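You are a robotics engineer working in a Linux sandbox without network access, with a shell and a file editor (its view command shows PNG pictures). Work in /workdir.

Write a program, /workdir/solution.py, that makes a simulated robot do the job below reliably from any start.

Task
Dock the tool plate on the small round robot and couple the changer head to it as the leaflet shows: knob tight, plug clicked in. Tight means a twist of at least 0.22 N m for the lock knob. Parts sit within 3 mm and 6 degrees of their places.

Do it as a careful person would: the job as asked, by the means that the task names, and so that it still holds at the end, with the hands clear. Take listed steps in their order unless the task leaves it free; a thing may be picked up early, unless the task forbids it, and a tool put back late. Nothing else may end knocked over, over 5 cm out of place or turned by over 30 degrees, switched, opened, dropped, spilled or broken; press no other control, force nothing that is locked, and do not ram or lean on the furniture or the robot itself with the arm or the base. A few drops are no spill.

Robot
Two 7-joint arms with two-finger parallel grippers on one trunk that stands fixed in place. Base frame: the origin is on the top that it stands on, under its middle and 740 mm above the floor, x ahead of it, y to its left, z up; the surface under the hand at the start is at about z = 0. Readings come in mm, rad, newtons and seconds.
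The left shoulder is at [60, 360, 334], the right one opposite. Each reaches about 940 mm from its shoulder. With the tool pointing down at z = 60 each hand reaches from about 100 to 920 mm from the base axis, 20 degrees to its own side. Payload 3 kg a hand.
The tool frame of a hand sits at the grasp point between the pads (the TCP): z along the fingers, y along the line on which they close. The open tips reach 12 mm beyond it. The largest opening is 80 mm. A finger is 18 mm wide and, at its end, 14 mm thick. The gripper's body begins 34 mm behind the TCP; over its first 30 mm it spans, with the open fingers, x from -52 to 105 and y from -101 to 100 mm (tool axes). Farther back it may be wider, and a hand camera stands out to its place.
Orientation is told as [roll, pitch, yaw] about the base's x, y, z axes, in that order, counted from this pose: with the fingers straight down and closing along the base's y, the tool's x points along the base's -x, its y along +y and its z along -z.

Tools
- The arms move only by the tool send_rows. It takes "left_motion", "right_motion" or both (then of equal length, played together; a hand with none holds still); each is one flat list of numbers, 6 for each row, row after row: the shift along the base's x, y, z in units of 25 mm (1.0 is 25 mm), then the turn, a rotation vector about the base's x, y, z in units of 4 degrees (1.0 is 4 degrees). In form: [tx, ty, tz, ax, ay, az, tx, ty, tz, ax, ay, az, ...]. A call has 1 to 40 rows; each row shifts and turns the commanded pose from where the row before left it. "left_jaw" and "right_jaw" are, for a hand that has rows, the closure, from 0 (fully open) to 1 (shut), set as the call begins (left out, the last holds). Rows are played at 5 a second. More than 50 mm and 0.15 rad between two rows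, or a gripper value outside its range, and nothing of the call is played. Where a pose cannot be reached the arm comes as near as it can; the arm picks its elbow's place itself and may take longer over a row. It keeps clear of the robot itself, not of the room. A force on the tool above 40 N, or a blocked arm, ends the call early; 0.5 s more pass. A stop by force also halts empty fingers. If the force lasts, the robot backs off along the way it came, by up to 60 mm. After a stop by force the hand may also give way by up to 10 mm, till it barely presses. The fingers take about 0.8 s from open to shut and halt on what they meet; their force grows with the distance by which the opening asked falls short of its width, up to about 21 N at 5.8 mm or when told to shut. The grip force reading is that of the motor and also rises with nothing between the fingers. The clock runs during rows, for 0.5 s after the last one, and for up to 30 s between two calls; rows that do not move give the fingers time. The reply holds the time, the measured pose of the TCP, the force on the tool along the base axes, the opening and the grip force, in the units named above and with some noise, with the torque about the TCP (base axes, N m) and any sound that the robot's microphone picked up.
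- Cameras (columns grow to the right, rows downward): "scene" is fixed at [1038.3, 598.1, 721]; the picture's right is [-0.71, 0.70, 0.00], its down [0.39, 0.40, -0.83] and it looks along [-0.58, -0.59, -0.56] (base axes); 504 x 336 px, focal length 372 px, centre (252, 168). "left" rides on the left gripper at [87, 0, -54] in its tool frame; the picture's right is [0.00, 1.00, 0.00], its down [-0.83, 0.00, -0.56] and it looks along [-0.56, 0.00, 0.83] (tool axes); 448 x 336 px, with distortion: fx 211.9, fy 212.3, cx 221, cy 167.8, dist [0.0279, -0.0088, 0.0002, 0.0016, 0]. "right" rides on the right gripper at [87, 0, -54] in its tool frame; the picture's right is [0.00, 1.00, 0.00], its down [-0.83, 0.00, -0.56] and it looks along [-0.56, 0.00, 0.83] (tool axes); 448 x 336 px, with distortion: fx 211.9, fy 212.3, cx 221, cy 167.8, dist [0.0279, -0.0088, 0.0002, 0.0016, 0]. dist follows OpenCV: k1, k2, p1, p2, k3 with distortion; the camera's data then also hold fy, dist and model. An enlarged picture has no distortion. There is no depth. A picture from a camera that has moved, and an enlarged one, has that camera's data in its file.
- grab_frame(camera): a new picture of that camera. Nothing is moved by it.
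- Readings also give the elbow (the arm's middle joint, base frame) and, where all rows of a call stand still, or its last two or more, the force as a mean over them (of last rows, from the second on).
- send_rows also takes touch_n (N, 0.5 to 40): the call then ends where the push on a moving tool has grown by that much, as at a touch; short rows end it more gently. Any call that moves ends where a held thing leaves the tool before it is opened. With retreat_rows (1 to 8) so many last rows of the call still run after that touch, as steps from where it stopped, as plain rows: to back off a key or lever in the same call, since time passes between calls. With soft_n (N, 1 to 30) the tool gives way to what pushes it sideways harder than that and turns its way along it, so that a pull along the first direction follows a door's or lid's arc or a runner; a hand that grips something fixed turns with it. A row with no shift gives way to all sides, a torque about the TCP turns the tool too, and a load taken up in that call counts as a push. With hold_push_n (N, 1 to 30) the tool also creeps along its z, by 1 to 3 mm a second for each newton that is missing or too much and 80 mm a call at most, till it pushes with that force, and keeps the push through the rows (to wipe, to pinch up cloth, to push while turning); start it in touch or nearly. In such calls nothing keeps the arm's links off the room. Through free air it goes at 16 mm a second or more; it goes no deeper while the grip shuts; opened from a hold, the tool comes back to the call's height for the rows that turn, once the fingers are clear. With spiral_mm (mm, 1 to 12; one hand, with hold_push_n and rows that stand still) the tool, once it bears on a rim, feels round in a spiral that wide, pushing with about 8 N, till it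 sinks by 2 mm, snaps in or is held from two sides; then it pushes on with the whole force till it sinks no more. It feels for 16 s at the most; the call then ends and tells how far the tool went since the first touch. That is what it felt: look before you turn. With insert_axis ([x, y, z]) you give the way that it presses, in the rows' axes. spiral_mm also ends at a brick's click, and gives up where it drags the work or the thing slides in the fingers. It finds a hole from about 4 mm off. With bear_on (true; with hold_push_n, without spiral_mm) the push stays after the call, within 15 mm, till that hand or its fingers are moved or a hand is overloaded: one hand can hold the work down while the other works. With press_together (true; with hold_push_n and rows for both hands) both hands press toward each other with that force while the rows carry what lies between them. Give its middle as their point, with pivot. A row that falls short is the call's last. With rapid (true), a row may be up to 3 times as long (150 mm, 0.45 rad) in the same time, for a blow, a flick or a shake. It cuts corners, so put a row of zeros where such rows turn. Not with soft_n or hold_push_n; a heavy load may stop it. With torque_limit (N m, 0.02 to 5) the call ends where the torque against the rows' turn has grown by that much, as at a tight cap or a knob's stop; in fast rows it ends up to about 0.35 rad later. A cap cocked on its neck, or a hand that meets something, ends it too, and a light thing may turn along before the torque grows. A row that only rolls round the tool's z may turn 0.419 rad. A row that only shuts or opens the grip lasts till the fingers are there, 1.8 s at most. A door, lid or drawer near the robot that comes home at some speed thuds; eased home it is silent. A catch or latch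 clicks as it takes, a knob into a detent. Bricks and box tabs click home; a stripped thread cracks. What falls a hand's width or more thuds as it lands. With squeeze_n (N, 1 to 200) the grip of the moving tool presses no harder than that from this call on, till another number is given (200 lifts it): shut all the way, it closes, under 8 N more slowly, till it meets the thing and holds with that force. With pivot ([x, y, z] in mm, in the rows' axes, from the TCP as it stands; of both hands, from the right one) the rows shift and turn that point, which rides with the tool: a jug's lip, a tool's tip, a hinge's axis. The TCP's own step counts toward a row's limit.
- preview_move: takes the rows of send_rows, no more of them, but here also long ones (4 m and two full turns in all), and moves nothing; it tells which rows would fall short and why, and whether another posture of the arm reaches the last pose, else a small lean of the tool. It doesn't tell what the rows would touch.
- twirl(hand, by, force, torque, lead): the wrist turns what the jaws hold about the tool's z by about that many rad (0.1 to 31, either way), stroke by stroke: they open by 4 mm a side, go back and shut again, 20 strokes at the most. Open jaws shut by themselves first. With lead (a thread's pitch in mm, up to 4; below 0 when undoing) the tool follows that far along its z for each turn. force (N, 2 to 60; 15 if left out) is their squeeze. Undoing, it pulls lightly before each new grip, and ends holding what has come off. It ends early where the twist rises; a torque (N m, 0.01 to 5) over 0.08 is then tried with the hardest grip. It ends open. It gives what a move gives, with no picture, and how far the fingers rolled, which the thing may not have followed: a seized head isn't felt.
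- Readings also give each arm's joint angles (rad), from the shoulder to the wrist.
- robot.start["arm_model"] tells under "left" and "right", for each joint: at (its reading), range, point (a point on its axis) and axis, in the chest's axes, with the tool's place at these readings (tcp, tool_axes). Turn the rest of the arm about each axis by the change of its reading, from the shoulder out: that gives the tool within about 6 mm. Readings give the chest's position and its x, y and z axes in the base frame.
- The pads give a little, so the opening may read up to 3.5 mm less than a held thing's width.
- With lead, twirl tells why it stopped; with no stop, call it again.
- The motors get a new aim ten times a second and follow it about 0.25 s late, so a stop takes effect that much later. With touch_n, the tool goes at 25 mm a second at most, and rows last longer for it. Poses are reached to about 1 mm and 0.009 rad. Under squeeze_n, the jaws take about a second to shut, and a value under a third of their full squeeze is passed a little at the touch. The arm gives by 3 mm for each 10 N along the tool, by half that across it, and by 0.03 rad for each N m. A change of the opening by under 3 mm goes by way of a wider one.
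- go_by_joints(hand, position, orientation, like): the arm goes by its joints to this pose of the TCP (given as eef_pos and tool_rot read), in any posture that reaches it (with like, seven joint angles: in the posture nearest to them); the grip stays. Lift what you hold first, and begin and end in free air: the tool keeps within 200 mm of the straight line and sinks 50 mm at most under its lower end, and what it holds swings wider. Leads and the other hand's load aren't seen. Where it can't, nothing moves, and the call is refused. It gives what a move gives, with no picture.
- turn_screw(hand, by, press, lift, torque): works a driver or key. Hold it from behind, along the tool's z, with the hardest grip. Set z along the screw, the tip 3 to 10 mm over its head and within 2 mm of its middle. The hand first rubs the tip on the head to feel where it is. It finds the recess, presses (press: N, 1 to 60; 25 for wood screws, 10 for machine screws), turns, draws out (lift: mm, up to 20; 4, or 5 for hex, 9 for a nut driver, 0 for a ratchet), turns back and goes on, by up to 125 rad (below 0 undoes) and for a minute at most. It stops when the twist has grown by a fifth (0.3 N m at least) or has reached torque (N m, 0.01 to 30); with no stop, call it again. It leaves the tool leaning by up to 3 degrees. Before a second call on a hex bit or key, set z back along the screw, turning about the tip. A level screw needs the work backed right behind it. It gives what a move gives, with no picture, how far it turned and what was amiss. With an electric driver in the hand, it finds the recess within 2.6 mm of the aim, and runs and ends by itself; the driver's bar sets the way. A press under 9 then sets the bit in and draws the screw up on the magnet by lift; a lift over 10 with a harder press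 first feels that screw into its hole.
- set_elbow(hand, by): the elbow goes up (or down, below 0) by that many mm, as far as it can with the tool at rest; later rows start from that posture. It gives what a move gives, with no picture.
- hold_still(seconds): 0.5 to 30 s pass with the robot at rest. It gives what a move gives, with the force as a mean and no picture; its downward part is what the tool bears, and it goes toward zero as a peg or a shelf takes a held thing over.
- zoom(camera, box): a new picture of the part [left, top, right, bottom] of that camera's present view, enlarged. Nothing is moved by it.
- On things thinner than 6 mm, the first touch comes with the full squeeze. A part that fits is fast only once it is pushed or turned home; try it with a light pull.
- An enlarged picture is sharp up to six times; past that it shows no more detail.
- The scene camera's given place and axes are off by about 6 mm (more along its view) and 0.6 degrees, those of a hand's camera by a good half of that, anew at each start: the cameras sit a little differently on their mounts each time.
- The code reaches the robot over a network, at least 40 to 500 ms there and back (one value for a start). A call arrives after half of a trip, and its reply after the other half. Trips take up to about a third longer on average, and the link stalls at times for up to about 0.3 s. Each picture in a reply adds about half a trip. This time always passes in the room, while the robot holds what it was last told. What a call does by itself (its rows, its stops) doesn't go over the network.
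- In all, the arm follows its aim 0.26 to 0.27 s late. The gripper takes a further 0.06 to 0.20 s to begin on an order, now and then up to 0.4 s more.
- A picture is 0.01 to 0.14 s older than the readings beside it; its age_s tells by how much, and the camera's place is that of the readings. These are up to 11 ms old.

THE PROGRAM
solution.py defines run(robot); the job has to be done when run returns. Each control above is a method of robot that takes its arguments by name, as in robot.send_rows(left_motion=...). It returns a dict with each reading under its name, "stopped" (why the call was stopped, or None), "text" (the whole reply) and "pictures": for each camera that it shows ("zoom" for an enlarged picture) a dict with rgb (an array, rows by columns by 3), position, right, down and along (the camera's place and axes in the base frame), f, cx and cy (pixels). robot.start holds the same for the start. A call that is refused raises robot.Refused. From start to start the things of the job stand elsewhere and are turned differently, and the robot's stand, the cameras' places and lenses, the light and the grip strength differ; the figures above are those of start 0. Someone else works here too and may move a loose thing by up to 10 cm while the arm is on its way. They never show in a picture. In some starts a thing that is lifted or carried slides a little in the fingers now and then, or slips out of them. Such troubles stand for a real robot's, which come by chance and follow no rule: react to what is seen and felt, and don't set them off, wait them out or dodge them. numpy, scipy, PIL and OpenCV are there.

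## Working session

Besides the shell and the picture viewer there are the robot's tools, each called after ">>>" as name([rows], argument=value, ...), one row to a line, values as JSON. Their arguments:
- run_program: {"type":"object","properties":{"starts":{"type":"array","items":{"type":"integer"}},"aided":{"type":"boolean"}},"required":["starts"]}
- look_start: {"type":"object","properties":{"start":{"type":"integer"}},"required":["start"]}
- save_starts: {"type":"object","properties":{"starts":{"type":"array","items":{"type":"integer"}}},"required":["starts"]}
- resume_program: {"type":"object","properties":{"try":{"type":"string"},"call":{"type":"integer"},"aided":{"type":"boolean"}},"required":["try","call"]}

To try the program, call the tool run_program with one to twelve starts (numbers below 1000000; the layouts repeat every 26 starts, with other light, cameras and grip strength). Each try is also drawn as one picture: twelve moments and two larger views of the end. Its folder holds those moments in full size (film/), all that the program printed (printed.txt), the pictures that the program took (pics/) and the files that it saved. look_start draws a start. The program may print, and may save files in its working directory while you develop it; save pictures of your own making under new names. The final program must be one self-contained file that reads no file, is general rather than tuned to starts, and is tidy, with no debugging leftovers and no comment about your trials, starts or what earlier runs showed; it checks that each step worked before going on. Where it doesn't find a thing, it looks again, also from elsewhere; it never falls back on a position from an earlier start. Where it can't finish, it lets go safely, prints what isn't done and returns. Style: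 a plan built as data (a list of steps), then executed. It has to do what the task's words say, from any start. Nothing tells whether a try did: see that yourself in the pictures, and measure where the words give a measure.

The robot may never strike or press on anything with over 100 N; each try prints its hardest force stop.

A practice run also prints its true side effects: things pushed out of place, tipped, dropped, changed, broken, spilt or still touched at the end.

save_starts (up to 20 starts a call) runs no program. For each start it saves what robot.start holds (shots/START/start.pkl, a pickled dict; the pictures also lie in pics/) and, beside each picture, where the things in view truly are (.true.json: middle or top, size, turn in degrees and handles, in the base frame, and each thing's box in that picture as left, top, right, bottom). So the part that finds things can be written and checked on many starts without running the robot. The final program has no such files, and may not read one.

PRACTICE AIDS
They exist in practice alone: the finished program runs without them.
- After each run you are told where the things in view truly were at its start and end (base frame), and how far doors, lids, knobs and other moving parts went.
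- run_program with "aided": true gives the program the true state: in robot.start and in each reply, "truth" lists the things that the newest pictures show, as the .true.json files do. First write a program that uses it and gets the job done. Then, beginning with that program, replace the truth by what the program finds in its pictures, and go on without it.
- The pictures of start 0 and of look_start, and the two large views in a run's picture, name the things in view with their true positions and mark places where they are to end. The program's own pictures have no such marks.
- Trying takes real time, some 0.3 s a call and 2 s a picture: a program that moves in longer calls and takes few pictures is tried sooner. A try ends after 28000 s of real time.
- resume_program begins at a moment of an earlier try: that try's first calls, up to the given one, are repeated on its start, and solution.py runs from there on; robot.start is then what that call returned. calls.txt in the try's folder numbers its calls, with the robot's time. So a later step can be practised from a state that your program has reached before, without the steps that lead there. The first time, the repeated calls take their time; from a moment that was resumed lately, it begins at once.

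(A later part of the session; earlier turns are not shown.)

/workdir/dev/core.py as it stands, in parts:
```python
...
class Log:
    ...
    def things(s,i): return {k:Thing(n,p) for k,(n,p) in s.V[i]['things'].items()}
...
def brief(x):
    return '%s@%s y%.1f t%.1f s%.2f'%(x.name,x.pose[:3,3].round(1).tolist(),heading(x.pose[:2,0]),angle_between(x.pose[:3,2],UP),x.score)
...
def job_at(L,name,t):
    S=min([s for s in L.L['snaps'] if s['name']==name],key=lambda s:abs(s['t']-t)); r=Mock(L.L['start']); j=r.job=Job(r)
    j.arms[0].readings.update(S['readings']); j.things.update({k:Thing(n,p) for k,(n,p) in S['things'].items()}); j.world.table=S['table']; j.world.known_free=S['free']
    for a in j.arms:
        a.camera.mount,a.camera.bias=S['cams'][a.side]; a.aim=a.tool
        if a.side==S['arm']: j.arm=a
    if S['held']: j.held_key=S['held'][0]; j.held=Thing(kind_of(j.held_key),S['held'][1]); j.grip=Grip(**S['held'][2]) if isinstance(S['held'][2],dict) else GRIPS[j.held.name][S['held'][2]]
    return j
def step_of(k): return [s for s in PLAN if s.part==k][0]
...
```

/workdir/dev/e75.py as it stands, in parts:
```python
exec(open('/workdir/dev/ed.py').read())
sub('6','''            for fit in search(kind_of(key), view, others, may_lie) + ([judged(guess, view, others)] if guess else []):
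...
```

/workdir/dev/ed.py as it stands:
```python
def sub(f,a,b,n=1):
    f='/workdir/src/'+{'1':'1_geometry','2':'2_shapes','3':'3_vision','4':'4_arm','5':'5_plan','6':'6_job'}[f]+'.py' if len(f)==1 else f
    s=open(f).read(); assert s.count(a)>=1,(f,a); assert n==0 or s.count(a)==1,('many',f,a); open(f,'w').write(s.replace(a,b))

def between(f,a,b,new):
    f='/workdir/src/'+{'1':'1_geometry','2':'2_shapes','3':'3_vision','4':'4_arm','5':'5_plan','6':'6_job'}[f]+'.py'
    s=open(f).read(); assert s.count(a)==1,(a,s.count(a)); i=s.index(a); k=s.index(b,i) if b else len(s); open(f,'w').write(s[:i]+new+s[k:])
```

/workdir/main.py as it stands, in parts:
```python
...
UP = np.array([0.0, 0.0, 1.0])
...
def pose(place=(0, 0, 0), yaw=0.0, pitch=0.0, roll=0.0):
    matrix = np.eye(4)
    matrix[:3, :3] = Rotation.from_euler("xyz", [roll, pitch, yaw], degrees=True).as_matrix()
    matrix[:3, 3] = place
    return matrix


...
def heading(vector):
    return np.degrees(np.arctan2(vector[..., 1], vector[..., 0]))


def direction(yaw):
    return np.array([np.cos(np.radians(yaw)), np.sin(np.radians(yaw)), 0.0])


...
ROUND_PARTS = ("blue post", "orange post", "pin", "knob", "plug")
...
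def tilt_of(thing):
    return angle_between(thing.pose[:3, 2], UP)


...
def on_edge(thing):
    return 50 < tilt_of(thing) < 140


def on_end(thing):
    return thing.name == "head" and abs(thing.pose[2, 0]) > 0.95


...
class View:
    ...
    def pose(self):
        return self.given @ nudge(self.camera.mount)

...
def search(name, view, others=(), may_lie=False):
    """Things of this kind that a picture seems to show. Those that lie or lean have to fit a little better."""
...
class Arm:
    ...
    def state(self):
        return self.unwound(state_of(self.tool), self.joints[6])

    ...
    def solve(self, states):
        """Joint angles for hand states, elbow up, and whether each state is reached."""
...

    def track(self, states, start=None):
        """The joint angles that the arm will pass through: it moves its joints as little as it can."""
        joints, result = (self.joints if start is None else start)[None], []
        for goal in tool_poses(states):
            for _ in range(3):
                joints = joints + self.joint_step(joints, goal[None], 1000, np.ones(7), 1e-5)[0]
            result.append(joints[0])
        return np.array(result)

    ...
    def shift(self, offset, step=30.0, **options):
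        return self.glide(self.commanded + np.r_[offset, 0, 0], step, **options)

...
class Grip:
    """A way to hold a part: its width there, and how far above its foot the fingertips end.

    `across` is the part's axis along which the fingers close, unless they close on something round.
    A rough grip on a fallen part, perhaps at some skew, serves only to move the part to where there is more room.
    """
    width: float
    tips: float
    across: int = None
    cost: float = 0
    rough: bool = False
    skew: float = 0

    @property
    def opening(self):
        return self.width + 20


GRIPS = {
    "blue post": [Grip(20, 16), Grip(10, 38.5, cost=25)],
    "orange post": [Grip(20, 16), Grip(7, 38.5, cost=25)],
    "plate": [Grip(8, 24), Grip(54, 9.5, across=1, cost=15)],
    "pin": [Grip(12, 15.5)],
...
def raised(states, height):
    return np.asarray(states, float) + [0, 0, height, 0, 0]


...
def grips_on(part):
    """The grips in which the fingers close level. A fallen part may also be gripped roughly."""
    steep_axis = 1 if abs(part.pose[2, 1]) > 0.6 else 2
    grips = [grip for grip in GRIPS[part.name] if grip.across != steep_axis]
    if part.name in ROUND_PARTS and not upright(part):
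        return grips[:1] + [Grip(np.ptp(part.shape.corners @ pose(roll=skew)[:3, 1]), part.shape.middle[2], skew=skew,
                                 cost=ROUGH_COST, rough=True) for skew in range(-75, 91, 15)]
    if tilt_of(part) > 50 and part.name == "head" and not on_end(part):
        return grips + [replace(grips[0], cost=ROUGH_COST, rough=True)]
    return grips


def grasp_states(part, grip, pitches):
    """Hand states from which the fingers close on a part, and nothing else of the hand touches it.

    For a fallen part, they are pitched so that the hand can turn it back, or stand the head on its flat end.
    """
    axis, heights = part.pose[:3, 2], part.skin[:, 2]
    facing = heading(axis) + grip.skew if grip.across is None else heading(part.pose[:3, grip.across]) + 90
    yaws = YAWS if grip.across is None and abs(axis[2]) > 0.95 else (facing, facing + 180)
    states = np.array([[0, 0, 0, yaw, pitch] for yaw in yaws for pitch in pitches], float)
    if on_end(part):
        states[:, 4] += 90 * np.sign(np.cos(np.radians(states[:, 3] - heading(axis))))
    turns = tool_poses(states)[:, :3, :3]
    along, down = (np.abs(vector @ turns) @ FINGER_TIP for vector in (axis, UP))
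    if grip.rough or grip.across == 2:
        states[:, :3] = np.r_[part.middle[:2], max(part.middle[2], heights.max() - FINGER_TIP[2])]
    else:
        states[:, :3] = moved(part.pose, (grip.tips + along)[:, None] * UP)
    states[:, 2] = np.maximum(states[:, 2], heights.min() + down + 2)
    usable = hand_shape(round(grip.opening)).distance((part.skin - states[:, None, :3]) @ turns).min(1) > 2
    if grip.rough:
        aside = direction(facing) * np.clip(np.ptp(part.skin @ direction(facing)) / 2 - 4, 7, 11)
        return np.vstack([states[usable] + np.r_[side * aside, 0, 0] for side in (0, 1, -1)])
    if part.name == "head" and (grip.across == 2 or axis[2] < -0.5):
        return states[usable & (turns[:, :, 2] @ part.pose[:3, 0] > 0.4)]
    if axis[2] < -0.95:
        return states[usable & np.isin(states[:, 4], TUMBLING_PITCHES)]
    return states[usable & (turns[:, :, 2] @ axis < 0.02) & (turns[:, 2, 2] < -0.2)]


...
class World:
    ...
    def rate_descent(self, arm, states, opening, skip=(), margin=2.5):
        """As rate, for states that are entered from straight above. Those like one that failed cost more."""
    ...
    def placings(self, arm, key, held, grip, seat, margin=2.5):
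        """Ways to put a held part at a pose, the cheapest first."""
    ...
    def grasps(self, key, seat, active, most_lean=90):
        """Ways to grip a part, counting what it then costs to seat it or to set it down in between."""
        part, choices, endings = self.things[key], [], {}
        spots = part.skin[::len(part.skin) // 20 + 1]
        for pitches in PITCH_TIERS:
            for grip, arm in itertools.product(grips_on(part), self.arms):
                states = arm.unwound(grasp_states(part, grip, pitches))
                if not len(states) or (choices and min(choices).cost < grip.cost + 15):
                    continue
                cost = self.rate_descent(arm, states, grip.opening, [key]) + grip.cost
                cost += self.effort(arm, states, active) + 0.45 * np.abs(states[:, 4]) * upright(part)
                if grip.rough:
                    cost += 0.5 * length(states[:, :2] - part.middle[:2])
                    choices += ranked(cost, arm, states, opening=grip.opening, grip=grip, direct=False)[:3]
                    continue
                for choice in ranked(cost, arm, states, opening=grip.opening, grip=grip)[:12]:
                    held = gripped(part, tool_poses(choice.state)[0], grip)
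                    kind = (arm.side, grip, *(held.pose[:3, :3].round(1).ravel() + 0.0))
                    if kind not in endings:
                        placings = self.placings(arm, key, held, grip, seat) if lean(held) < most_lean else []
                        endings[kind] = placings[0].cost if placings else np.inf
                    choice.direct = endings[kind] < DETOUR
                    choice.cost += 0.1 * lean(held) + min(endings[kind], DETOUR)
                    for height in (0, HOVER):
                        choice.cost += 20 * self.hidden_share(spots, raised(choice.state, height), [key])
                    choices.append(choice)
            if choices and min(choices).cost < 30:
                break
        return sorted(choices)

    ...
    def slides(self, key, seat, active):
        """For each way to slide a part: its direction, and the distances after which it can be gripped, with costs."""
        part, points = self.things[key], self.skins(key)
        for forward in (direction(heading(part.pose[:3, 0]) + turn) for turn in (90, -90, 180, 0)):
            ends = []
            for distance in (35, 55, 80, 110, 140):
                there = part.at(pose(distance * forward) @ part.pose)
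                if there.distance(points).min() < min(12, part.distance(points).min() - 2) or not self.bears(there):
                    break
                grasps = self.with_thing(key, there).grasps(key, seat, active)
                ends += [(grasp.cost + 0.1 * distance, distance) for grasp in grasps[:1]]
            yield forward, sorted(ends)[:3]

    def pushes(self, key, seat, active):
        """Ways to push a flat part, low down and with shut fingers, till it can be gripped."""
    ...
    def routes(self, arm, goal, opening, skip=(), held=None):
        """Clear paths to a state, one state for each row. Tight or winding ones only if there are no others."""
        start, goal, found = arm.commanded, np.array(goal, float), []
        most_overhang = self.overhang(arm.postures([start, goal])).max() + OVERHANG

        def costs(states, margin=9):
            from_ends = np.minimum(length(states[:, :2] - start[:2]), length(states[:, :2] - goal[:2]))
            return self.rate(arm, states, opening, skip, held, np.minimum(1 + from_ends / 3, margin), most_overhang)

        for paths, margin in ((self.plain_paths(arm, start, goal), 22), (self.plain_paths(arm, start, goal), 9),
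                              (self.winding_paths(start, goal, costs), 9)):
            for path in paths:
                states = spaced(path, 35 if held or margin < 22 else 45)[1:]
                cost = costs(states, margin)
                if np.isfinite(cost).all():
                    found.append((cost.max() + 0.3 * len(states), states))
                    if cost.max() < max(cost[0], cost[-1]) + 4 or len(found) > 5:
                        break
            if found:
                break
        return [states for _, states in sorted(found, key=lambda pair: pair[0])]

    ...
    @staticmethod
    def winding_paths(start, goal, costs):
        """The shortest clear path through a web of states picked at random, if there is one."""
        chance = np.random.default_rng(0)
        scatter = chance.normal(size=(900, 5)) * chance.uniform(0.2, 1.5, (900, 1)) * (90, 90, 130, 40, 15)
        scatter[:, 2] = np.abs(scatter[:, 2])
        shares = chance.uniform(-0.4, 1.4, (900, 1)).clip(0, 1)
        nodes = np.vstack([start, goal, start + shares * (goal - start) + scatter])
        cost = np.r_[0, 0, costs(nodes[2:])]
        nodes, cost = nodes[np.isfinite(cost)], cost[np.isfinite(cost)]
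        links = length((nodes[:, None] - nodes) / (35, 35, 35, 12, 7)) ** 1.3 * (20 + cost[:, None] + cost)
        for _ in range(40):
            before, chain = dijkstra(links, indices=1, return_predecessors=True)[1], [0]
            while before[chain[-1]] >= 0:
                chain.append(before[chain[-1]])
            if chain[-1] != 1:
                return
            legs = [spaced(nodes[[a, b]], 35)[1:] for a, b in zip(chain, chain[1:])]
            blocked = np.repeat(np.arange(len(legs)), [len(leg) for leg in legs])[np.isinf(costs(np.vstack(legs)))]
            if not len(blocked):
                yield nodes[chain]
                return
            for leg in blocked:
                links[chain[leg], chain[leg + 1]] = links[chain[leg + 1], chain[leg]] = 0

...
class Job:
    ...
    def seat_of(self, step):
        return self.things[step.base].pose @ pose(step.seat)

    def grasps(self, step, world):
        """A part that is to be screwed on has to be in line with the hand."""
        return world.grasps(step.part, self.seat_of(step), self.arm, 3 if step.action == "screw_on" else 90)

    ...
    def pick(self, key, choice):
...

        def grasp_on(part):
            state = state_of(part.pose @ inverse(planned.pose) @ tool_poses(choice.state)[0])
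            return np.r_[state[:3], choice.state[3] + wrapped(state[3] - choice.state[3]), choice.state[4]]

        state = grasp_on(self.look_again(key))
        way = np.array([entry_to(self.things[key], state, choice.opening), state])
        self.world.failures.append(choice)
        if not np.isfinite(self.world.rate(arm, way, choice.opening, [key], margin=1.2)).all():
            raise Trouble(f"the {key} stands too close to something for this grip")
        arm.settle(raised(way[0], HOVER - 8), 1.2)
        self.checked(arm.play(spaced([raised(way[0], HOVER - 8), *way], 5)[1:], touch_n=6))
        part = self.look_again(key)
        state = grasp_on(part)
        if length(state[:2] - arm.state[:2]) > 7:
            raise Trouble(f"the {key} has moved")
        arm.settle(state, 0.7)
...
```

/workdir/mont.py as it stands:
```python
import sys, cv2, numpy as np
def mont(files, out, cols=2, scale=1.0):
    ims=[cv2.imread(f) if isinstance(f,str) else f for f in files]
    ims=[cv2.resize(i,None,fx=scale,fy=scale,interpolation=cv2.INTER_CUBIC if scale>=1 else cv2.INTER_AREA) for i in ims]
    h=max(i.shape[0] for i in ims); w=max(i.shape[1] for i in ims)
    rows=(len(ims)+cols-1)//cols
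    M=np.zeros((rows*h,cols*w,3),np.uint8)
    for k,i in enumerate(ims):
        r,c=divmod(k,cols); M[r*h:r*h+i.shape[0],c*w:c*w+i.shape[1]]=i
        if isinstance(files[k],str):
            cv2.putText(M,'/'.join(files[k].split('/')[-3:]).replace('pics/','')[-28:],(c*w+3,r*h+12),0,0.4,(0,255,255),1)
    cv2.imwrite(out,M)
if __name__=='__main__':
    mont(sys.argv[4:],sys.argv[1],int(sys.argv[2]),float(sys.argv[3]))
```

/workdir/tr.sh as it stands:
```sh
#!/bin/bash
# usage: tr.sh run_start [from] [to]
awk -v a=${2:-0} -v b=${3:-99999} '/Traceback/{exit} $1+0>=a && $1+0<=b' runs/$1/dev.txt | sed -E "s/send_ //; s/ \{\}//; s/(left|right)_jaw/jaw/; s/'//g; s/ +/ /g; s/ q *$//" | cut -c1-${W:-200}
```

```bash
cd /workdir; W=190 ./tr.sh 037_start95 403 470 | grep -vE " pic |TROUBLE (line_up|set_in)" | head -50;  cat > /tmp/a.py <<'E'
exec(open('/workdir/dev/core.py').read())
L=Log('037_start95'); j=job_at(L,'approach',403.5); arm=j.arm; print(arm.limits.round(2).tolist())
st=step_of('pin 2')
P=j.world.placings(arm,'pin 2',j.held,j.grip,j.seat_of(st),0.3)
for c in P[:6]: print(round(c.cost),c.state.round(),arm.solve(c.state[None])[0].round(2))
R=j.world.routes(arm,raised(P[0].state,34),arm.opening,['pin 2'],j.held)[0]
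for s,p,a in list(zip(R,arm.solve(R)[0],arm.track(R)))[::2]: print(s.round(),p.round(1),a.round(1))
E
python3 /tmp/a.py
```

```text
 403.5 => fetch cpu 3.4
 403.5 approach 34
 403.5 go_by r 0 {hand: right, position: [311.94309925606063, 102.54767430149744, 72.3941044549069], orientation: [0.0009010649223921696, 0.5212365741334977, -0.5944425759136216], like: [1.2
 406.0 go_by r 0 {hand: right, position: [311.94309925606063, 102.54767430149744, 72.3941044549069], orientation: [0.0009010649223921696, 0.5212365741334977, -0.5944425759136216], like: [0.9
 407.6 r 22 [401.3, -63.4, 240.0] [-0.9, -41.3, 52.5] F [-0.6, 0.3, -0.1] w 10.8 q [-1.4, 0.4, 1.8, 2.6, -2.0, 0.0, 1.4] row 22 (right hand): the arm was blocked (forearm on something outsid
 415.3 TROUBLE approach stopped in row 22 (right hand): the arm was blocked (forearm on something outside); the commanded pose is now the measured one
 415.3 recover
 415.3 set_in pin 2
 415.3 line_up pin 2
 415.3 approach 34
 415.3 go_by r 0 {hand: right, position: [401.3, -63.39999999999999, 240.0], orientation: [-0.015999999999999792, -0.721, 0.9159999999999998], like: [-1.3548469079267187, 0.41406823406466825
 418.3 r 2 [402.3, -65.2, 234.7] [-2.6, -42.2, 55.3] F [-0.3, -0.5, -0.5] w 10.8 q row 2 (right hand): the arm was blocked (forearm on something outside); the commanded pose is now the measu
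 420.3 TROUBLE approach stopped in row 2 (right hand): the arm was blocked (forearm on something outside); the commanded pose is now the measured one
 420.3 recover
 420.3 set_in pin 2
 420.3 line_up pin 2
 420.3 set_down pin 2
 420.3 approach 30
 420.3 go_by r 0 {hand: right, position: [402.3, -65.20000000000002, 234.70000000000002], orientation: [-0.04499999999999987, -0.7369999999999999, 0.9650000000000001], like: [-1.287514504820
 424.6 r 2 [385.7, -41.5, 209.7] [-0.2, -32.4, 42.5] F [1.3, -0.1, -0.8] w 10.8 q [hardest press of base, trunk or arm so far: 81 N, stops so far: 4]
 426.1 go_by r 0 {hand: right, position: [384.9316368305146, -41.647960938436974, 209.7562445664811], orientation: [-0.001201841792998204, -0.568685731649222, 0.7408121743751654], like: [-1.
 427.5 go_by r 0 {hand: right, position: [384.9316368305146, -41.647960938436974, 209.7562445664811], orientation: [-0.001201841792998204, -0.568685731649222, 0.7408121743751654], like: [-1.
 428.8 r 2 [367.7, -16.8, 183.9] [0.0, -23.1, 31.2] F [0.3, -0.3, -0.8] w 10.8 q [hardest press of base, trunk or arm so far: 81 N, stops so far: 4]
 430.2 go_by r 0 {hand: right, position: [367.1432736610293, -17.79592187687394, 184.57248913296215], orientation: [-1.7606897989574932e-07, -0.4024174056094343, 0.5452977451413534], like: [
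 431.7 r 2 [350.7, 5.8, 160.8] [0.0, -13.3, 20.2] F [-1.0, 0.3, 0.2] w 10.8 q [hardest press of base, trunk or arm so far: 81 N, stops so far: 4]
 433.2 go_by r 0 {hand: right, position: [349.65491049154394, 5.426117184689093, 160.19873369944327], orientation: [-1.5974334219293063e-07, -0.23374968222625925, 0.35158556422465903], like:
 434.6 r 2 [330.7, 28.3, 134.7] [-0.2, -3.7, 9.1] F [0.1, -0.4, -0.8] w 10.8 q [hardest press of base, trunk or arm so far: 81 N, stops so far: 4]
 436.2 go_by r 0 {hand: right, position: [331.2665473220585, 28.618156246252138, 134.92497826592432], orientation: [-0.0012006854383715543, -0.06598281336290124, 0.15757460977865045], like: 
 437.4 go_by r 0 {hand: right, position: [331.2665473220585, 28.618156246252138, 134.92497826592432], orientation: [-0.0012006854383715543, -0.06598281336290124, 0.15757460977865045], like: 
 438.6 r 2 [313.1, 52.6, 109.5] [-0.2, 5.7, -2.1] F [-0.1, 0.5, -0.9] w 10.8 q [hardest press of base, trunk or arm so far: 81 N, stops so far: 4]
 440.1 go_by r 0 {hand: right, position: [313.59818415257314, 52.35019530781518, 109.92122283240542], orientation: [-0.001199983721337592, 0.10028556255618093, -0.03733953663064368], like: [
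 441.6 go_by r 0 {hand: right, position: [313.59818415257314, 52.35019530781518, 109.92122283240542], orientation: [-0.001199983721337592, 0.10028556255618093, -0.03733953663064368], like: [
 442.8 r 2 [296.8, 76.1, 84.9] [0.1, 15.5, -13.1] F [-0.2, -0.9, -0.7] w 10.8 q [hardest press of base, trunk or arm so far: 81 N, stops so far: 4]
 444.3 go_by r 0 {hand: right, position: [296.31982098308777, 75.84223436937819, 85.09746739888652], orientation: [0.0005987870595208916, 0.26925428306272337, -0.23075174751210326], like: [-
 445.8 go_by r 0 {hand: right, position: [296.31982098308777, 75.84223436937819, 85.09746739888652], orientation: [0.0005987870595208916, 0.26925428306272337, -0.23075174751210326], like: [-
 447.0 r 2 [280.4, 97.8, 60.0] [0.2, 25.2, -24.4] F [0.2, 0.6, -0.3] w 10.8 q [hardest press of base, trunk or arm so far: 81 N, stops so far: 4]
 448.4 go_by r 0 {hand: right, position: [279.0114578136024, 98.79427343094125, 60.18371196536758], orientation: [0.0008992694183078409, 0.43732131836059684, -0.42626446980439237], like: [-1
 449.8 go_by r 0 {hand: right, position: [279.0114578136024, 98.79427343094125, 60.18371196536758], orientation: [0.0008992694183078409, 0.43732131836059684, -0.42626446980439237], like: [-1
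 451.0 r 1 [269.7, 110.3, 48.7] [0.1, 29.9, -29.8] F [-0.1, 1.2, 0.8] w 10.8 q [hardest press of base, trunk or arm so far: 81 N, stops so far: 4]
 452.2 go_by r 0 {hand: right, position: [269.60727622885975, 110.76529296172276, 48.07183424860811], orientation: [0.0005988917734094934, 0.5206057283060193, -0.5225200573423026], like: [-1
 453.6 go_by r 0 {hand: right, position: [269.60727622885975, 110.76529296172276, 48.07183424860811], orientation: [0.0005988917734094934, 0.5206057283060193, -0.5225200573423026], like: [-1
 454.8 => approach right c2 [270.0, 111.0, 18.0, -30.0, 30.0] wNone dTrue cpu 0.5
 454.8 r 18 {touch_n: 3} [270.0, 110.8, 18.0] [0.0, 29.9, -30.0] F [0.4, -0.3, 1.3] w 10.8 q [-1.2, -0.8, 2.3, 2.2, 1.5, 1.1, 0.5] TOUCH [hardest press of base, trunk or arm so far: 81 N, st
 459.4 let_go 
 459.4 r 3 {jaw: 0.7} [270.0, 110.9, 17.9] [0.0, 29.9, -30.0] F [-0.6, -0.1, 0.7] w 23.7 q [hardest press of base, trunk or arm so far: 81 N, stops so far: 4]
 461.2 r 3 [270.0, 112.0, 71.2] [0.1, 29.9, -30.0] F [0.4, -0.4, 0.3] w 23.7 q [hardest press of base, trunk or arm so far: 81 N, stops so far: 4]
 462.8 fetch pin 2
 462.8 find pin 2
 462.8 go_by r 0 {hand: right, position: [269.99999999999994, 111.18100000000001, 72.43900000000001], orientation: [0.0006000000000000449, 0.5219999999999998, -0.5239999999999999], like: [-1
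 464.8 go_by r 0 {hand: right, position: [269.99999999999994, 111.18100000000001, 72.43900000000001], orientation: [0.0006000000000000449, 0.5219999999999998, -0.5239999999999999], like: [-1
[[-2.86, 2.86], [-1.73, 1.73], [-2.86, 2.86], [0.1, 3.04], [-2.86, 2.86], [-0.58, 3.12], [-3.65, 2.08]]
19 [ 427. -107.  157.   74.  -60.] [[ 0.42  0.03 -0.    2.7   2.    0.83 -2.71]]
20 [ 424. -106.  157.   59.  -60.] [[ 0.52 -0.01 -0.02  2.74  2.41  0.71 -2.83]]
[311. 102. 106. -34.  30.] [1.  0.4 0.  2.2 0.8 0.7 0.9] [ 1.5  0.4 -0.6  2.2  1.1  0.9  0.8]
[311. 102. 173. -34.  30.] [0.9 0.2 0.  2.3 0.7 0.8 1. ] [ 1.6  0.3 -0.6  2.2  0.9  0.9  0.9]
[311. 102. 240. -34.  30.] [0.9 0.1 0.  2.2 0.7 1.  1.1] [ 1.6  0.1 -0.7  2.2  0.7  1.   1.1]
[323.  80. 240. -23.  20.] [0.9 0.1 0.  2.2 0.4 1.  1.1] [ 1.6  0.1 -0.7  2.2  0.5  1.   1. ]
[335.  58. 240. -11.  11.] [0.9 0.  0.  2.3 0.2 0.9 1. ] [ 1.7  0.  -0.7  2.3  0.2  0.9  1. ]
[347.  36. 240.   0.   1.] [ 0.9 -0.   0.   2.4  0.   0.8  0.9] [ 1.7 -0.1 -0.7  2.4 -0.   0.8  1. ]
[360.  14. 240.  12.  -8.] [ 0.9 -0.1 -0.   2.5 -0.2  0.7  0.8] [ 1.6 -0.2 -0.7  2.5 -0.3  0.7  0.9]
[372.  -8. 240.  23. -18.] [ 0.9 -0.2  0.   2.6 -0.3  0.4  0.7] [ 1.5 -0.2 -0.7  2.6 -0.6  0.5  0.9]
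[384. -30. 240.  34. -27.] [ 0.7 -0.2  0.   2.8 -0.4  0.1  0.6] [ 1.4 -0.3 -0.7  2.7 -0.9  0.3  0.9]
[396. -52. 240.  46. -37.] [ 1.  -0.2 -0.3  2.9  0.2 -0.2 -0.2] [ 1.1 -0.2 -0.6  2.7 -1.5 -0.1  1.2]
[408. -74. 240.  57. -46.] [ 0.9 -0.2 -0.1  2.6  2.1  0.2 -2.3] [ 1.8 -0.7 -1.5  2.6 -2.1  0.1  1.3]
[420. -96. 240.  69. -55.] [ 0.6 -0.3 -0.   2.7  1.9  0.5 -2.4] [ 1.9 -0.9 -1.7  2.5 -2.4 -0.1  1.2]
[ 427. -107.  215.   74.  -60.] [ 0.4 -0.2 -0.   2.7  1.9  0.8 -2.5] [ 2.  -1.  -1.8  2.5 -2.5 -0.1  1.1]
```

```bash
cd /workdir; grep -l "hardest press" runs/0[23]*/dev.txt | tr '\n' ' '; echo; cat > /tmp/a.py <<'E'
import glob,re,numpy as np
for f in sorted(glob.glob('/workdir/runs/03[2-7]*/dev.txt')):
    Q=[(float(l.split()[0]),eval(m[1])) for l in open(f) for m in [re.search(r' q (\[[-\d., ]+\])',l)] if m]
    if not Q: continue
    q=np.array([x[1] for x in Q]); low=[(x[0],x[1][4],x[1][5]) for x in Q if x[1][5]<0.35 or abs(x[1][4])>1.5]
    if low: print(f.split('/')[-2],len(q),'min q6',q[:,5].min(),'max q5',abs(q[:,4]).max(),'max q3',abs(q[:,2]).max(),len(low),low[:4])
E
python3 /tmp/a.py; sed -n '/def rate(/,/return cost/p' src/5_plan.py | head -8
```

```text
runs/037_start95/dev.txt 
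032_start208 34 min q6 0.3 max q5 0.3 max q3 0.6 1 [(215.6, 0.1, 0.3)]
032_start209 36 min q6 0.2 max q5 0.6 max q3 1.1 1 [(190.9, 0.0, 0.2)]
032_start210 40 min q6 0.1 max q5 1.8 max q3 0.6 4 [(241.2, -1.8, 0.1), (387.0, -0.3, 0.3), (403.1, -0.2, 0.3), (405.4, -0.1, 0.2)]
032_start213 48 min q6 0.3 max q5 0.5 max q3 1.0 1 [(421.8, 0.3, 0.3)]
032_start214 42 min q6 0.2 max q5 1.3 max q3 1.0 1 [(303.6, 1.3, 0.2)]
032_start215 60 min q6 0.2 max q5 1.6 max q3 0.6 3 [(271.8, -0.2, 0.3), (387.8, 0.3, 0.2), (467.9, -1.6, 0.3)]
032_start217 50 min q6 0.3 max q5 1.4 max q3 1.0 1 [(375.5, 0.1, 0.3)]
032_start218 50 min q6 0.0 max q5 1.3 max q3 0.8 6 [(276.3, -0.1, 0.3), (413.1, -0.3, 0.0), (426.5, -0.4, 0.1), (458.6, 1.2, 0.2)]
035_start102 77 min q6 0.2 max q5 2.4 max q3 1.0 12 [(109.3, 1.6, 0.8), (207.8, -0.7, 0.2), (258.1, -0.0, 0.2), (354.7, 1.7, 0.7)]
035_start24 55 min q6 -0.1 max q5 1.5 max q3 1.0 5 [(90.8, 0.1, -0.1), (98.9, -0.2, -0.0), (119.3, -0.9, 0.2), (201.8, -0.0, 0.2)]
035_start50 53 min q6 -0.0 max q5 2.4 max q3 1.0 10 [(78.3, 0.1, -0.0), (86.0, -0.1, -0.0), (87.2, -0.3, -0.0), (94.8, -1.0, 0.1)]
035_start76 59 min q6 -0.0 max q5 2.5 max q3 1.0 8 [(110.9, 0.1, -0.0), (119.1, -0.2, -0.0), (120.8, -0.3, -0.0), (257.5, -0.1, 0.2)]
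036_start128 65 min q6 0.0 max q5 1.0 max q3 1.0 7 [(86.8, -0.2, -0.0), (94.9, -0.5, -0.0), (96.3, -0.6, 0.0), (113.5, -1.0, 0.2)]
036_start154 70 min q6 -0.0 max q5 2.4 max q3 1.1 9 [(97.8, 0.1, -0.0), (105.9, 0.0, -0.0), (107.3, -0.3, -0.0), (135.8, -0.9, 0.2)]
036_start168 77 min q6 0.2 max q5 0.7 max q3 0.6 1 [(106.3, 0.2, 0.2)]
036_start46 63 min q6 -0.5 max q5 1.8 max q3 2.2 13 [(139.1, -0.5, 0.1), (142.9, -0.2, 0.1), (144.3, 0.1, 0.1), (160.1, -0.1, 0.3)]
036_start47 53 min q6 0.0 max q5 2.2 max q3 1.1 6 [(112.4, -0.3, 0.3), (221.2, 1.9, 0.4), (237.7, 1.9, 0.4), (318.0, 2.2, 0.0)]
036_start48 124 min q6 0.0 max q5 2.0 max q3 1.0 16 [(192.9, 0.0, -0.0), (197.8, 0.5, -0.0), (199.2, 0.8, 0.0), (224.5, 1.9, 0.2)]
036_start49 92 min q6 0.1 max q5 1.8 max q3 1.0 12 [(293.3, 1.1, 0.1), (297.8, 1.2, 0.1), (299.2, 1.3, 0.2), (305.6, 1.7, 0.2)]
037_start168 79 min q6 -0.0 max q5 2.3 max q3 0.6 12 [(237.2, -0.1, 0.2), (244.2, -0.4, 0.1), (274.7, -0.3, 0.2), (295.8, -0.5, 0.3)]
037_start46 79 min q6 0.3 max q5 1.8 max q3 1.0 5 [(246.1, -0.1, 0.3), (494.3, 0.3, 0.3), (513.7, 0.3, 0.3), (528.8, 0.2, 0.3)]
037_start48 73 min q6 -0.0 max q5 2.1 max q3 0.6 6 [(190.0, 0.2, -0.0), (194.8, 0.6, -0.0), (196.2, 0.8, 0.0), (202.4, 2.1, 0.2)]
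037_start92 61 min q6 -0.0 max q5 0.4 max q3 0.6 2 [(67.7, 0.0, 0.2), (78.2, 0.0, -0.0)]
037_start93 66 min q6 0.1 max q5 0.9 max q3 1.0 3 [(365.2, 0.6, 0.3), (660.3, 0.1, 0.3), (666.3, 0.1, 0.1)]
037_start95 106 min q6 -0.0 max q5 2.1 max q3 2.3 16 [(178.6, 1.1, -0.0), (185.0, 1.3, 0.0), (209.2, 1.9, 0.2), (407.6, -2.0, 0.0)]
037_start96 116 min q6 -0.0 max q5 0.9 max q3 1.0 17 [(185.6, 0.1, 0.3), (250.1, -0.2, 0.1), (387.1, -0.2, 0.1), (438.1, -0.1, 0.3)]
    def rate(self, arm, states, opening, skip=(), held=None, margin=2.5, most_overhang=np.inf):
        """A cost for each hand state: infinite if out of reach or closer to something than the margin."""
        joints, reached = arm.solve(states)
        slack = np.minimum(joints - arm.limits[:, 0], arm.limits[:, 1] - joints) - [0, 0, 0, 0.04, 0, 0, 0.06]
        slack = np.c_[slack, joints[:, 3] - 0.5]
        balls, tools, hand = arm.balls(joints), tool_poses(states), hand_shape(round(opening))
        overhang = self.overhang(balls)
        crowding = np.maximum(190 - (length(balls - arm.shoulder * (1, -1, 1)) - BALL_RADII).min(1), 0)
```

```bash
cd /workdir; cat > dev/jumps.py <<'E'
exec(open('/workdir/dev/core.py').read())
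import re,os
from multiprocessing import Pool
def one(run):
    out=[]; L=Log(run); starts=[s['t'] for s in L.L['snaps'] if s['name']=='approach']; n=0; t0=None
    for l in open('runs/%s/dev.txt'%run):
        m=re.match(r'\s*([\d.]+)\s+approach\s+(\d+)',l)
        if m: t0,h=float(m[1]),int(m[2])
        m=re.match(r'\s*([\d.]+)\s+=> approach (left|right) c(\d+) (\[.*?\]) w(\S+)',l)
        if not m: continue
        j=job_at(L,'approach',t0); arm=j.arms[m[2]=='right']; goal=raised(eval(m[4]),h); n+=1
        op=arm.opening if m[5]=='None' else float(m[5])+20
        t=time.time(); R=j.world.routes(arm,goal,op,[j.held_key],j.held if arm is j.arm else None); t=time.time()-t
        if not R: out.append('%s %.0f NONE'%(run,t0)); continue
        q=arm.solve(np.vstack([arm.commanded,R[0]]))[0]; jump=np.abs(np.diff(q,axis=0)).max()
        if jump>0.45 or abs(q[:,4]).max()>1.5: out.append('%s %.0f %s jump %.1f q5 %.1f->%.1f q6 %.1f..%.1f..%.1f rows %d cpu %.1f held %s'%(run,t0,arm.side,jump,q[0,4],q[-1,4],q[0,5],q[:,5].min(),q[-1,5],len(q),t,j.held_key))
    return n,out
runs=[r for r in sorted(os.listdir('runs')) if r[:3] in('032','035','036','037') and os.path.exists('runs/%s/log.pkl'%r)]
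with Pool(os.cpu_count()) as p: res=p.map(one,runs)
print(sum(r[0] for r in res))
for r in res:
    for l in r[1]: print(l)
E
nproc; time OMP_NUM_THREADS=1 OPENBLAS_NUM_THREADS=1 python3 dev/jumps.py
```

```text
2
643
032_start210 241 left jump 0.3 q5 0.0->-1.8 q6 0.8..0.1..0.1 rows 18 cpu 1.1 held None
032_start210 262 left jump 0.3 q5 -1.8->-0.3 q6 0.1..0.1..0.9 rows 17 cpu 1.3 held pin 1
032_start214 304 right jump 0.7 q5 -0.0->1.4 q6 0.8..0.2..0.2 rows 16 cpu 0.1 held None
032_start215 458 right jump 0.2 q5 -0.0->-1.6 q6 0.7..0.2..0.2 rows 24 cpu 1.4 held None
032_start215 480 right jump 0.1 q5 -1.6->-0.4 q6 0.2..0.2..1.1 rows 36 cpu 2.3 held knob
032_start218 192 right jump 0.6 q5 0.0->1.7 q6 0.9..0.2..0.2 rows 6 cpu 0.0 held None
032_start218 211 right jump 0.7 q5 1.7->1.2 q6 0.2..0.0..1.1 rows 22 cpu 0.0 held orange post
035_start102 109 left jump 0.1 q5 0.0->1.6 q6 0.9..0.8..0.9 rows 18 cpu 0.0 held None
035_start102 124 left jump 0.4 q5 1.6->1.3 q6 0.9..0.1..0.7 rows 31 cpu 2.1 held blue post
035_start102 355 left jump 0.2 q5 -0.9->1.7 q6 0.7..0.5..0.7 rows 20 cpu 0.1 held pin 1
035_start102 633 left jump 0.2 q5 -0.0->1.6 q6 0.5..0.4..0.4 rows 18 cpu 0.1 held None
035_start102 651 left jump 0.2 q5 1.6->-2.4 q6 0.4..0.4..0.4 rows 45 cpu 3.0 held pin 2
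035_start24 91 left jump 0.9 q5 -0.1->-1.0 q6 0.8..-0.0..0.2 rows 37 cpu 0.3 held blue post
035_start50 78 left jump 1.5 q5 -0.1->-1.0 q6 0.8..-0.1..0.2 rows 37 cpu 0.1 held blue post
035_start50 376 left jump 0.2 q5 -0.0->1.6 q6 0.6..0.4..0.4 rows 19 cpu 0.0 held None
035_start50 394 left jump 0.2 q5 1.6->-2.4 q6 0.4..0.4..0.4 rows 45 cpu 2.8 held pin 2
035_start76 524 left jump 0.2 q5 -0.0->1.6 q6 0.5..0.4..0.4 rows 25 cpu 0.1 held None
035_start76 548 left jump 0.2 q5 1.6->-2.4 q6 0.4..0.4..0.4 rows 45 cpu 3.0 held pin 2
036_start128 87 left jump 1.2 q5 -0.1->-1.0 q6 0.8..-0.1..0.2 rows 36 cpu 0.1 held blue post
036_start154 98 left jump 0.9 q5 -0.1->-1.0 q6 0.8..-0.0..0.2 rows 37 cpu 0.4 held blue post
036_start154 424 left jump 0.4 q5 0.0->1.6 q6 1.4..0.4..0.4 rows 14 cpu 0.0 held None
036_start154 453 left jump 0.2 q5 1.6->-2.4 q6 0.4..0.4..0.4 rows 45 cpu 2.8 held pin 2
036_start154 598 left jump 0.2 q5 -0.6->1.6 q6 0.8..0.8..0.9 rows 18 cpu 0.0 held head
036_start46 214 left jump 2.8 q5 1.1->2.1 q6 1.0..-0.2..0.2 rows 28 cpu 0.2 held orange post
036_start46 294 left jump 0.2 q5 -0.0->1.8 q6 1.4..0.8..0.8 rows 25 cpu 0.0 held None
036_start46 338 left jump 0.1 q5 1.6->1.8 q6 0.8..0.5..0.5 rows 3 cpu 0.0 held None
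036_start46 345 left jump 0.2 q5 1.6->1.8 q6 0.5..0.5..0.8 rows 3 cpu 0.0 held None
036_start46 352 left jump 0.1 q5 1.7->1.8 q6 0.8..0.5..0.5 rows 3 cpu 0.0 held None
036_start46 399 left jump 0.3 q5 0.0->1.8 q6 1.6..0.8..0.8 rows 25 cpu 0.5 held None
036_start47 221 right jump 0.4 q5 -0.9->1.9 q6 1.2..0.3..0.4 rows 16 cpu 0.0 held orange post
036_start47 242 right jump 0.1 q5 1.6->-0.0 q6 0.3..0.3..0.5 rows 15 cpu 0.0 held None
036_start47 301 left jump 1.4 q5 -0.0->-0.1 q6 0.6..-0.3..-0.3 rows 11 cpu 0.0 held None
036_start47 315 left jump 1.1 q5 -0.1->-0.5 q6 -0.3..-0.3..2.2 rows 24 cpu 0.2 held pin 1
036_start48 193 left jump 0.6 q5 0.7->1.9 q6 1.1..0.0..0.2 rows 24 cpu 0.2 held orange post
036_start48 229 left jump 0.2 q5 1.6->-0.0 q6 0.2..0.2..0.3 rows 11 cpu 0.0 held None
036_start48 826 right jump 0.6 q5 1.0->1.5 q6 0.8..0.1..0.9 rows 28 cpu 0.2 held pin 2
036_start48 973 left jump 0.1 q5 0.8->1.8 q6 0.8..0.3..0.3 rows 10 cpu 0.0 held knob
036_start48 983 left jump 0.4 q5 1.7->-0.0 q6 0.3..0.2..0.4 rows 6 cpu 0.0 held None
036_start48 1262 left jump 0.3 q5 -0.5->2.0 q6 0.9..0.5..0.8 rows 20 cpu 0.1 held plug
036_start49 293 left jump 0.4 q5 -0.2->1.7 q6 1.8..0.2..0.3 rows 19 cpu 0.2 held orange post
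036_start49 579 right jump 0.2 q5 0.5->-1.8 q6 0.6..0.6..1.0 rows 24 cpu 0.2 held pin 2
036_start49 605 right jump 0.4 q5 -1.7->-0.0 q6 0.9..0.2..0.2 rows 11 cpu 0.0 held None
036_start49 1106 left jump 0.2 q5 -0.5->1.6 q6 0.8..0.7..1.0 rows 20 cpu 0.1 held plug
037_start168 484 left jump 0.5 q5 -0.0->1.4 q6 0.5..0.1..0.1 rows 6 cpu 0.0 held None
037_start168 495 left jump 0.2 q5 1.4->2.0 q6 0.1..0.1..0.2 rows 5 cpu 0.0 held knob
037_start46 836 left jump 0.2 q5 -0.5->1.8 q6 0.8..0.5..0.9 rows 20 cpu 0.1 held plug
037_start48 190 left jump 0.6 q5 0.7->1.9 q6 1.1..0.0..0.2 rows 24 cpu 0.2 held orange post
037_start48 221 left jump 0.2 q5 1.7->-0.0 q6 0.2..0.2..0.3 rows 11 cpu 0.0 held None
037_start95 179 left jump 0.6 q5 0.7->1.9 q6 1.4..0.1..0.2 rows 25 cpu 0.2 held orange post
037_start95 420 right jump 2.7 q5 2.1->1.0 q6 0.0..-0.3..0.7 rows 16 cpu 0.0 held pin 2
037_start95 542 right jump 0.2 q5 0.8->-1.7 q6 0.6..0.6..1.0 rows 19 cpu 0.1 held pin 2
037_start95 572 right jump 0.2 q5 -1.6->0.0 q6 1.0..0.2..0.2 rows 16 cpu 0.0 held None
037_start95 841 left jump 0.5 q5 -0.0->0.2 q6 0.9..0.9..1.5 rows 10 cpu 0.0 held None
037_start95 941 left jump 0.2 q5 -1.1->1.7 q6 0.5..0.5..1.0 rows 20 cpu 0.1 held plug
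real	0m58.260s
user	1m41.930s
sys	0m1.331s
```

```bash
cd /workdir; cat > /tmp/e.py <<'E'
exec(open('/workdir/dev/ed.py').read())
sub('4','''    def track(self, states, start=None):
''','''    def flips(self, states):
        """For each state of a path, whether the wrist would have to flip over on the way there."""
        return np.r_[False, np.abs(np.diff(self.solve(states)[0], axis=0)).max(1) > 1.55]

    def track(self, states, start=None):
''')
sub('5','''                              (self.winding_paths(start, goal, costs), 9)):''','''                              (self.winding_paths(arm, start, goal, costs), 9)):''')
sub('5','''                if np.isfinite(cost).all():
                    found.append''','''                if np.isfinite(cost).all() and not arm.flips(states).any():
                    found.append''')
sub('5','''    def winding_paths(start, goal, costs):''','''    def winding_paths(arm, start, goal, costs):''')
sub('5','''            blocked = np.repeat(np.arange(len(legs)), [len(leg) for leg in legs])[np.isinf(costs(np.vstack(legs)))]
''','''            states, leg_of = np.vstack(legs), np.repeat(np.arange(len(legs)), [len(leg) for leg in legs])
            blocked = leg_of[np.isinf(costs(states)) | arm.flips(states)]
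''')
# rough grips on standing round parts, pushes for round parts
sub('5','''    if tilt_of(part) > 50 and part.name == "head" and not on_end(part):
''','''    if part.name in ROUND_PARTS or (tilt_of(part) > 50 and part.name == "head" and not on_end(part)):
''')
sub('5','''        aside = direction(facing) * np.clip(np.ptp(part.skin @ direction(facing)) / 2 - 4, 7, 11)
        return np.vstack([states[usable] + np.r_[side * aside, 0, 0] for side in (0, 1, -1)])
''','''        reach = 5 if abs(axis[2]) > 0.95 else np.clip(np.ptp(part.skin @ direction(facing)) / 2 - 4, 7, 11)
        aside = np.pad(reach * np.cross(turns[:, :, 1], UP), ((0, 0), (0, 2)))
        return np.vstack([(states + side * aside)[usable] for side in (0, 1, -1)])
''')
sub('5','''    """The grips in which the fingers close level. A fallen part may also be gripped roughly."""''','''    """The grips in which the fingers close level, the rough ones included."""''')
sub('5','''    A rough grip on a fallen part, perhaps at some skew, serves only to move the part to where there is more room.''','''    A rough grip, perhaps at some skew, serves only to move the part to where there is more room.''')
sub('5','''        for forward in (direction(heading(part.pose[:3, 0]) + turn) for turn in (90, -90, 180, 0)):
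''','''        turns = (90, -90) if part.name in ROUND_PARTS and on_edge(part) else (90, -90, 180, 0)
        for forward in (direction(heading(part.pose[:3, 0]) + turn) for turn in turns):
''')
E
python3 /tmp/e.py; cat > /tmp/a.py <<'E'
exec(open('/workdir/dev/core.py').read())
for run,k in (('037_start48','pin 2'),('037_start94','blue post'),('036_start51','blue post')):
    L=Log(run); ts=[s['t'] for s in L.L['snaps'] if s['name']=='push_clear']
    j=job_at(L,'push_clear',ts[0]); part=j.things[k]; print(run,brief(part),part.pose[:3,:3].round(2).tolist())
    st=step_of(k)
    for c in j.grasps(st,j.world)[:3]: print('  G',c.arm.side,round(c.cost),c.state.round(),c.grip)
    t=time.time(); print('  ',[(f.round(2),[(round(a),b) for a,b in e]) for f,e in j.world.slides(k,j.seat_of(st),j.arm)])
    for c in j.world.pushes(k,j.seat_of(st),j.arm)[:3]: print('  P',c.arm.side,round(c.cost),c.state.round(),c.shift.round())
    print('  cpu',time.time()-t)
for run,t,k in (('037_start95',403.5,'pin 2'),('036_start46',214,'orange post')):
    L=Log(run); j=job_at(L,'approach',t); arm=j.arm
    for c in j.world.placings(arm,k,j.held,j.grip,j.seat_of(step_of(k)),0.3)[:8]:
        t0=time.time(); R=j.world.routes(arm,raised(c.state,34),arm.opening,[k],j.held)
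        print(run,round(c.cost),c.state.round(),[(len(r),np.abs(np.diff(arm.solve(r)[0],axis=0)).max().round(1),arm.solve(r)[0][:,5].min().round(1)) for r in R[:2]],round(time.time()-t0,1))
E
python3 /tmp/a.py; grep -n -B1 -A6 "^def on_edge\|^def upright\|^def tipped" src/*.py
```

```text
037_start48 pin@[456.2, -42.1, 100.0] y0.0 t0.0 s0.00 [[1.0, 0.0, 0.0], [0.0, 1.0, 0.0], [0.0, 0.0, 1.0]]
  G right 163 [456. -37. 124.  90.   0.] Grip(width=12, tips=15.5, across=None, cost=140, rough=True, skew=0)
  G right 165 [456. -37. 124.  90.   5.] Grip(width=12, tips=15.5, across=None, cost=140, rough=True, skew=0)
  G right 167 [456. -37. 124.  90.  10.] Grip(width=12, tips=15.5, across=None, cost=140, rough=True, skew=0)
   [(array([0., 1., 0.]), [(23, 35), (24, 55)]), (array([ 0., -1.,  0.]), []), (array([-1.,  0.,  0.]), [(30, 80), (36, 55), (161, 35)]), (array([1., 0., 0.]), [(29, 80), (31, 55), (34, 35)])]
  cpu 22.905558586120605
037_start94 blue post@[529.6, -128.4, 10.0] y-33.2 t90.0 s0.00 [[0.84, 0.0, -0.55], [-0.55, 0.0, -0.84], [0.0, 1.0, 0.0]]
   [(array([0.55, 0.84, 0.  ]), [(162, 80), (163, 110), (169, 55)]), (array([-0.55, -0.84,  0.  ]), [(166, 80), (166, 55), (173, 35)])]
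  cpu 40.303542375564575
036_start51 blue post@[531.5, -17.8, 10.0] y40.9 t90.0 s0.00 [[0.76, -0.0, 0.66], [0.66, 0.0, -0.76], [0.0, 1.0, 0.0]]
   [(array([-0.66,  0.76,  0.  ]), [(164, 35), (164, 55), (166, 110)]), (array([ 0.66, -0.76,  0.  ]), [])]
  cpu 25.15262794494629
037_start95 19 [ 427. -107.  157.   74.  -60.] [(29, np.float64(0.3), np.float64(0.4))] 0.3
037_start95 20 [ 424. -106.  157.   59.  -60.] [(26, np.float64(0.5), np.float64(0.2))] 0.2
036_start46 15 [360. -73. 119. -75. -40.] [(28, np.float64(0.9), np.float64(-0.0))] 0.3
src/2_shapes.py-221-
src/2_shapes.py:222:def upright(thing):
src/2_shapes.py-223-    return tilt_of(thing) < 18
src/2_shapes.py-224-
src/2_shapes.py-225-
src/2_shapes.py:226:def on_edge(thing):
src/2_shapes.py-227-    return 50 < tilt_of(thing) < 140
src/2_shapes.py-228-
src/2_shapes.py-229-
src/2_shapes.py-230-def on_end(thing):
src/2_shapes.py-231-    return thing.name == "head" and abs(thing.pose[2, 0]) > 0.95
src/2_shapes.py-232-
src/2_shapes.py-233-
src/2_shapes.py:234:def tipped(rolls=(), pitches=()):
src/2_shapes.py-235-    return [pose(roll=roll) for roll in rolls] + [pose(pitch=pitch) for pitch in pitches]
src/2_shapes.py-236-
src/2_shapes.py-237-
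```

```bash
cd /workdir; cat > /tmp/e.py <<'E'
exec(open('/workdir/dev/ed.py').read())
sub('5','''        turns = (90, -90) if part.name in ROUND_PARTS and on_edge(part) else (90, -90, 180, 0)
        for forward in (direction(heading(part.pose[:3, 0]) + turn) for turn in turns):
''','''        for forward in (direction(heading(part.pose[:3, 0]) + turn) for turn in (90, -90, 180, 0)):
''')
sub('5','''        return self.width + 20

''','''        return self.width + 20

    @property
    def margin(self):
        return 0.5 if self.rough else 2.5

''')
sub('5','''self.rate_descent(arm, states, grip.opening, [key]) + grip.cost''','''self.rate_descent(arm, states, grip.opening, [key], grip.margin) + grip.cost''')
sub('6','''[key], margin=1.2)).all():''','''[key], margin=choice.grip.margin - 1.3)).all():''')
E
python3 /tmp/e.py; sed -i '/slides\|pushes\|cpu/d; /^for run,t,k/,$d' /tmp/a.py; python3 /tmp/a.py;  W=170 ./tr.sh 037_start168 | grep -B22 -m1 "TROUBLE lower" | grep -vE "go_by| pic "; W=170 ./tr.sh 037_start46 | grep -B4 -m1 "fell short of" | grep -vE "go_by| pic "
```

```text
037_start48 pin@[456.2, -42.1, 100.0] y0.0 t0.0 s0.00 [[1.0, 0.0, 0.0], [0.0, 1.0, 0.0], [0.0, 0.0, 1.0]]
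  G right 163 [456. -37. 124.  90.   0.] Grip(width=12, tips=15.5, across=None, cost=140, rough=True, skew=0)
  G right 165 [456. -37. 124.  90.   5.] Grip(width=12, tips=15.5, across=None, cost=140, rough=True, skew=0)
  G right 167 [456. -42. 124.  90.   0.] Grip(width=12, tips=15.5, across=None, cost=140, rough=True, skew=0)
037_start94 blue post@[529.6, -128.4, 10.0] y-33.2 t90.0 s0.00 [[0.84, 0.0, -0.55], [-0.55, 0.0, -0.84], [0.0, 1.0, 0.0]]
  G right 167 [ 516. -149.   17.  -33.   25.] Grip(width=np.float64(49.0), tips=np.float64(24.5), across=None, cost=140, rough=True, skew=90)
  G right 168 [ 516. -149.   17.  -33.   36.] Grip(width=np.float64(49.0), tips=np.float64(24.5), across=None, cost=140, rough=True, skew=90)
  G right 169 [ 522. -153.   17.  -33.   30.] Grip(width=np.float64(49.0), tips=np.float64(24.5), across=None, cost=140, rough=True, skew=90)
036_start51 blue post@[531.5, -17.8, 10.0] y40.9 t90.0 s0.00 [[0.76, -0.0, 0.66], [0.66, 0.0, -0.76], [0.0, 1.0, 0.0]]
 122.9 => look_again blue post@[572.1, 269.0, 10.0] y61.9 t90.0 s0.86 cpu 0.1
 122.9 l 1 [600.2, 255.8, 16.5] [0.3, 50.1, -28.1] F [-0.5, 0.1, 0.1] w 40.2
 123.9 l 3 {jaw: 1.0} [600.3, 255.5, 16.6] [-0.3, 49.7, -28.5] F [0.8, 0.0, 1.4] w 18.9
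 125.1 l 3 [599.7, 255.9, 71.6] [-0.3, 49.7, -28.5] F [0.0, -0.3, 0.4] w 18.9
 126.3 => fetch cpu 7.6
 126.3 approach 34
 126.3 park right 35
 126.3 r 23 [640.1, -359.8, 469.2] [0.1, 0.0, 90.6] F [0.6, -0.5, 0.1] w 80.1 q [-0.1, 0.1, 0.1, 1.6, -0.0, 1.4, -1.6] 
 131.9 l 30 [443.9, -79.7, 153.3] [0.0, -40.5, 165.1] F [0.2, 0.0, -1.0] w 18.7 q [0.4, 0.8, 0.5, 1.5, 0.0, 1.6, -2.6] 
 138.9 => approach left c14 [444.0, -82.0, 119.0, -195.0, -40.0] wNone dTrue cpu 0.4
 138.9 l 2 {touch_n: 5} [443.8, -79.7, 142.2] [-0.1, -40.4, 165.1] F [-0.4, -0.2, 0.1] w 18.7
 139.9 look_in_hand
 139.9 => look_in_hand blue post@[14.7, -0.8, 27.9] y180.0 t139.2 s0.30 lean 40.8 cpu 0.2
 139.9 adjust round robot 
 139.9 => adjust round robot@[400.1, -80.1, 0.0] y-179.9 t0.0 s0.78 cpu 0.0
 139.9 l 1 {touch_n: 5} [444.9, -81.9, 133.9] [-0.1, -40.4, 165.1] F [-1.0, -0.3, -0.4] w 18.7
 141.1 l 1 [444.9, -81.8, 134.6] [-0.1, -40.4, 165.1] F [-0.4, 0.7, -1.6] w 18.7
 141.9 => line_up cpu 8.2
 141.9 lower blue post 8
 141.9 l 10 {touch_n: 8} [445.3, -81.3, 121.0] [0.3, -40.8, 164.9] F [-0.1, 0.1, 1.1] w 18.7 q TOUCH 
 144.4 l 3 {hold_push_n: 12, spiral_mm: 3, insert_axis: [0, 0, -1]} [443.4, -81.7, 121.6] [-0.6, -40.0, 166.5] F [1.1, 1.4, 0.0] w 18.8 q row 3 (left hand): it sank and b
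 150.7 TROUBLE lower the blue post stops 3 mm short
 91.3 fetch blue post
 91.3 find blue post
 91.3 inspect blue post blue post@[437.9, -80.1, 88.0] y179.9 t0.0 s0.00
 91.3 l 16 {jaw: 0.0} [452.7, -66.9, 234.6] [-0.9, 0.3, 29.6] F [0.4, -0.1, 0.0] w 80.0 q [1.4, 0.2, -0.6, 2.1, 0.2, 0.9, 1.2] 
 95.4 TROUBLE inspect the arm fell short of its goal
```

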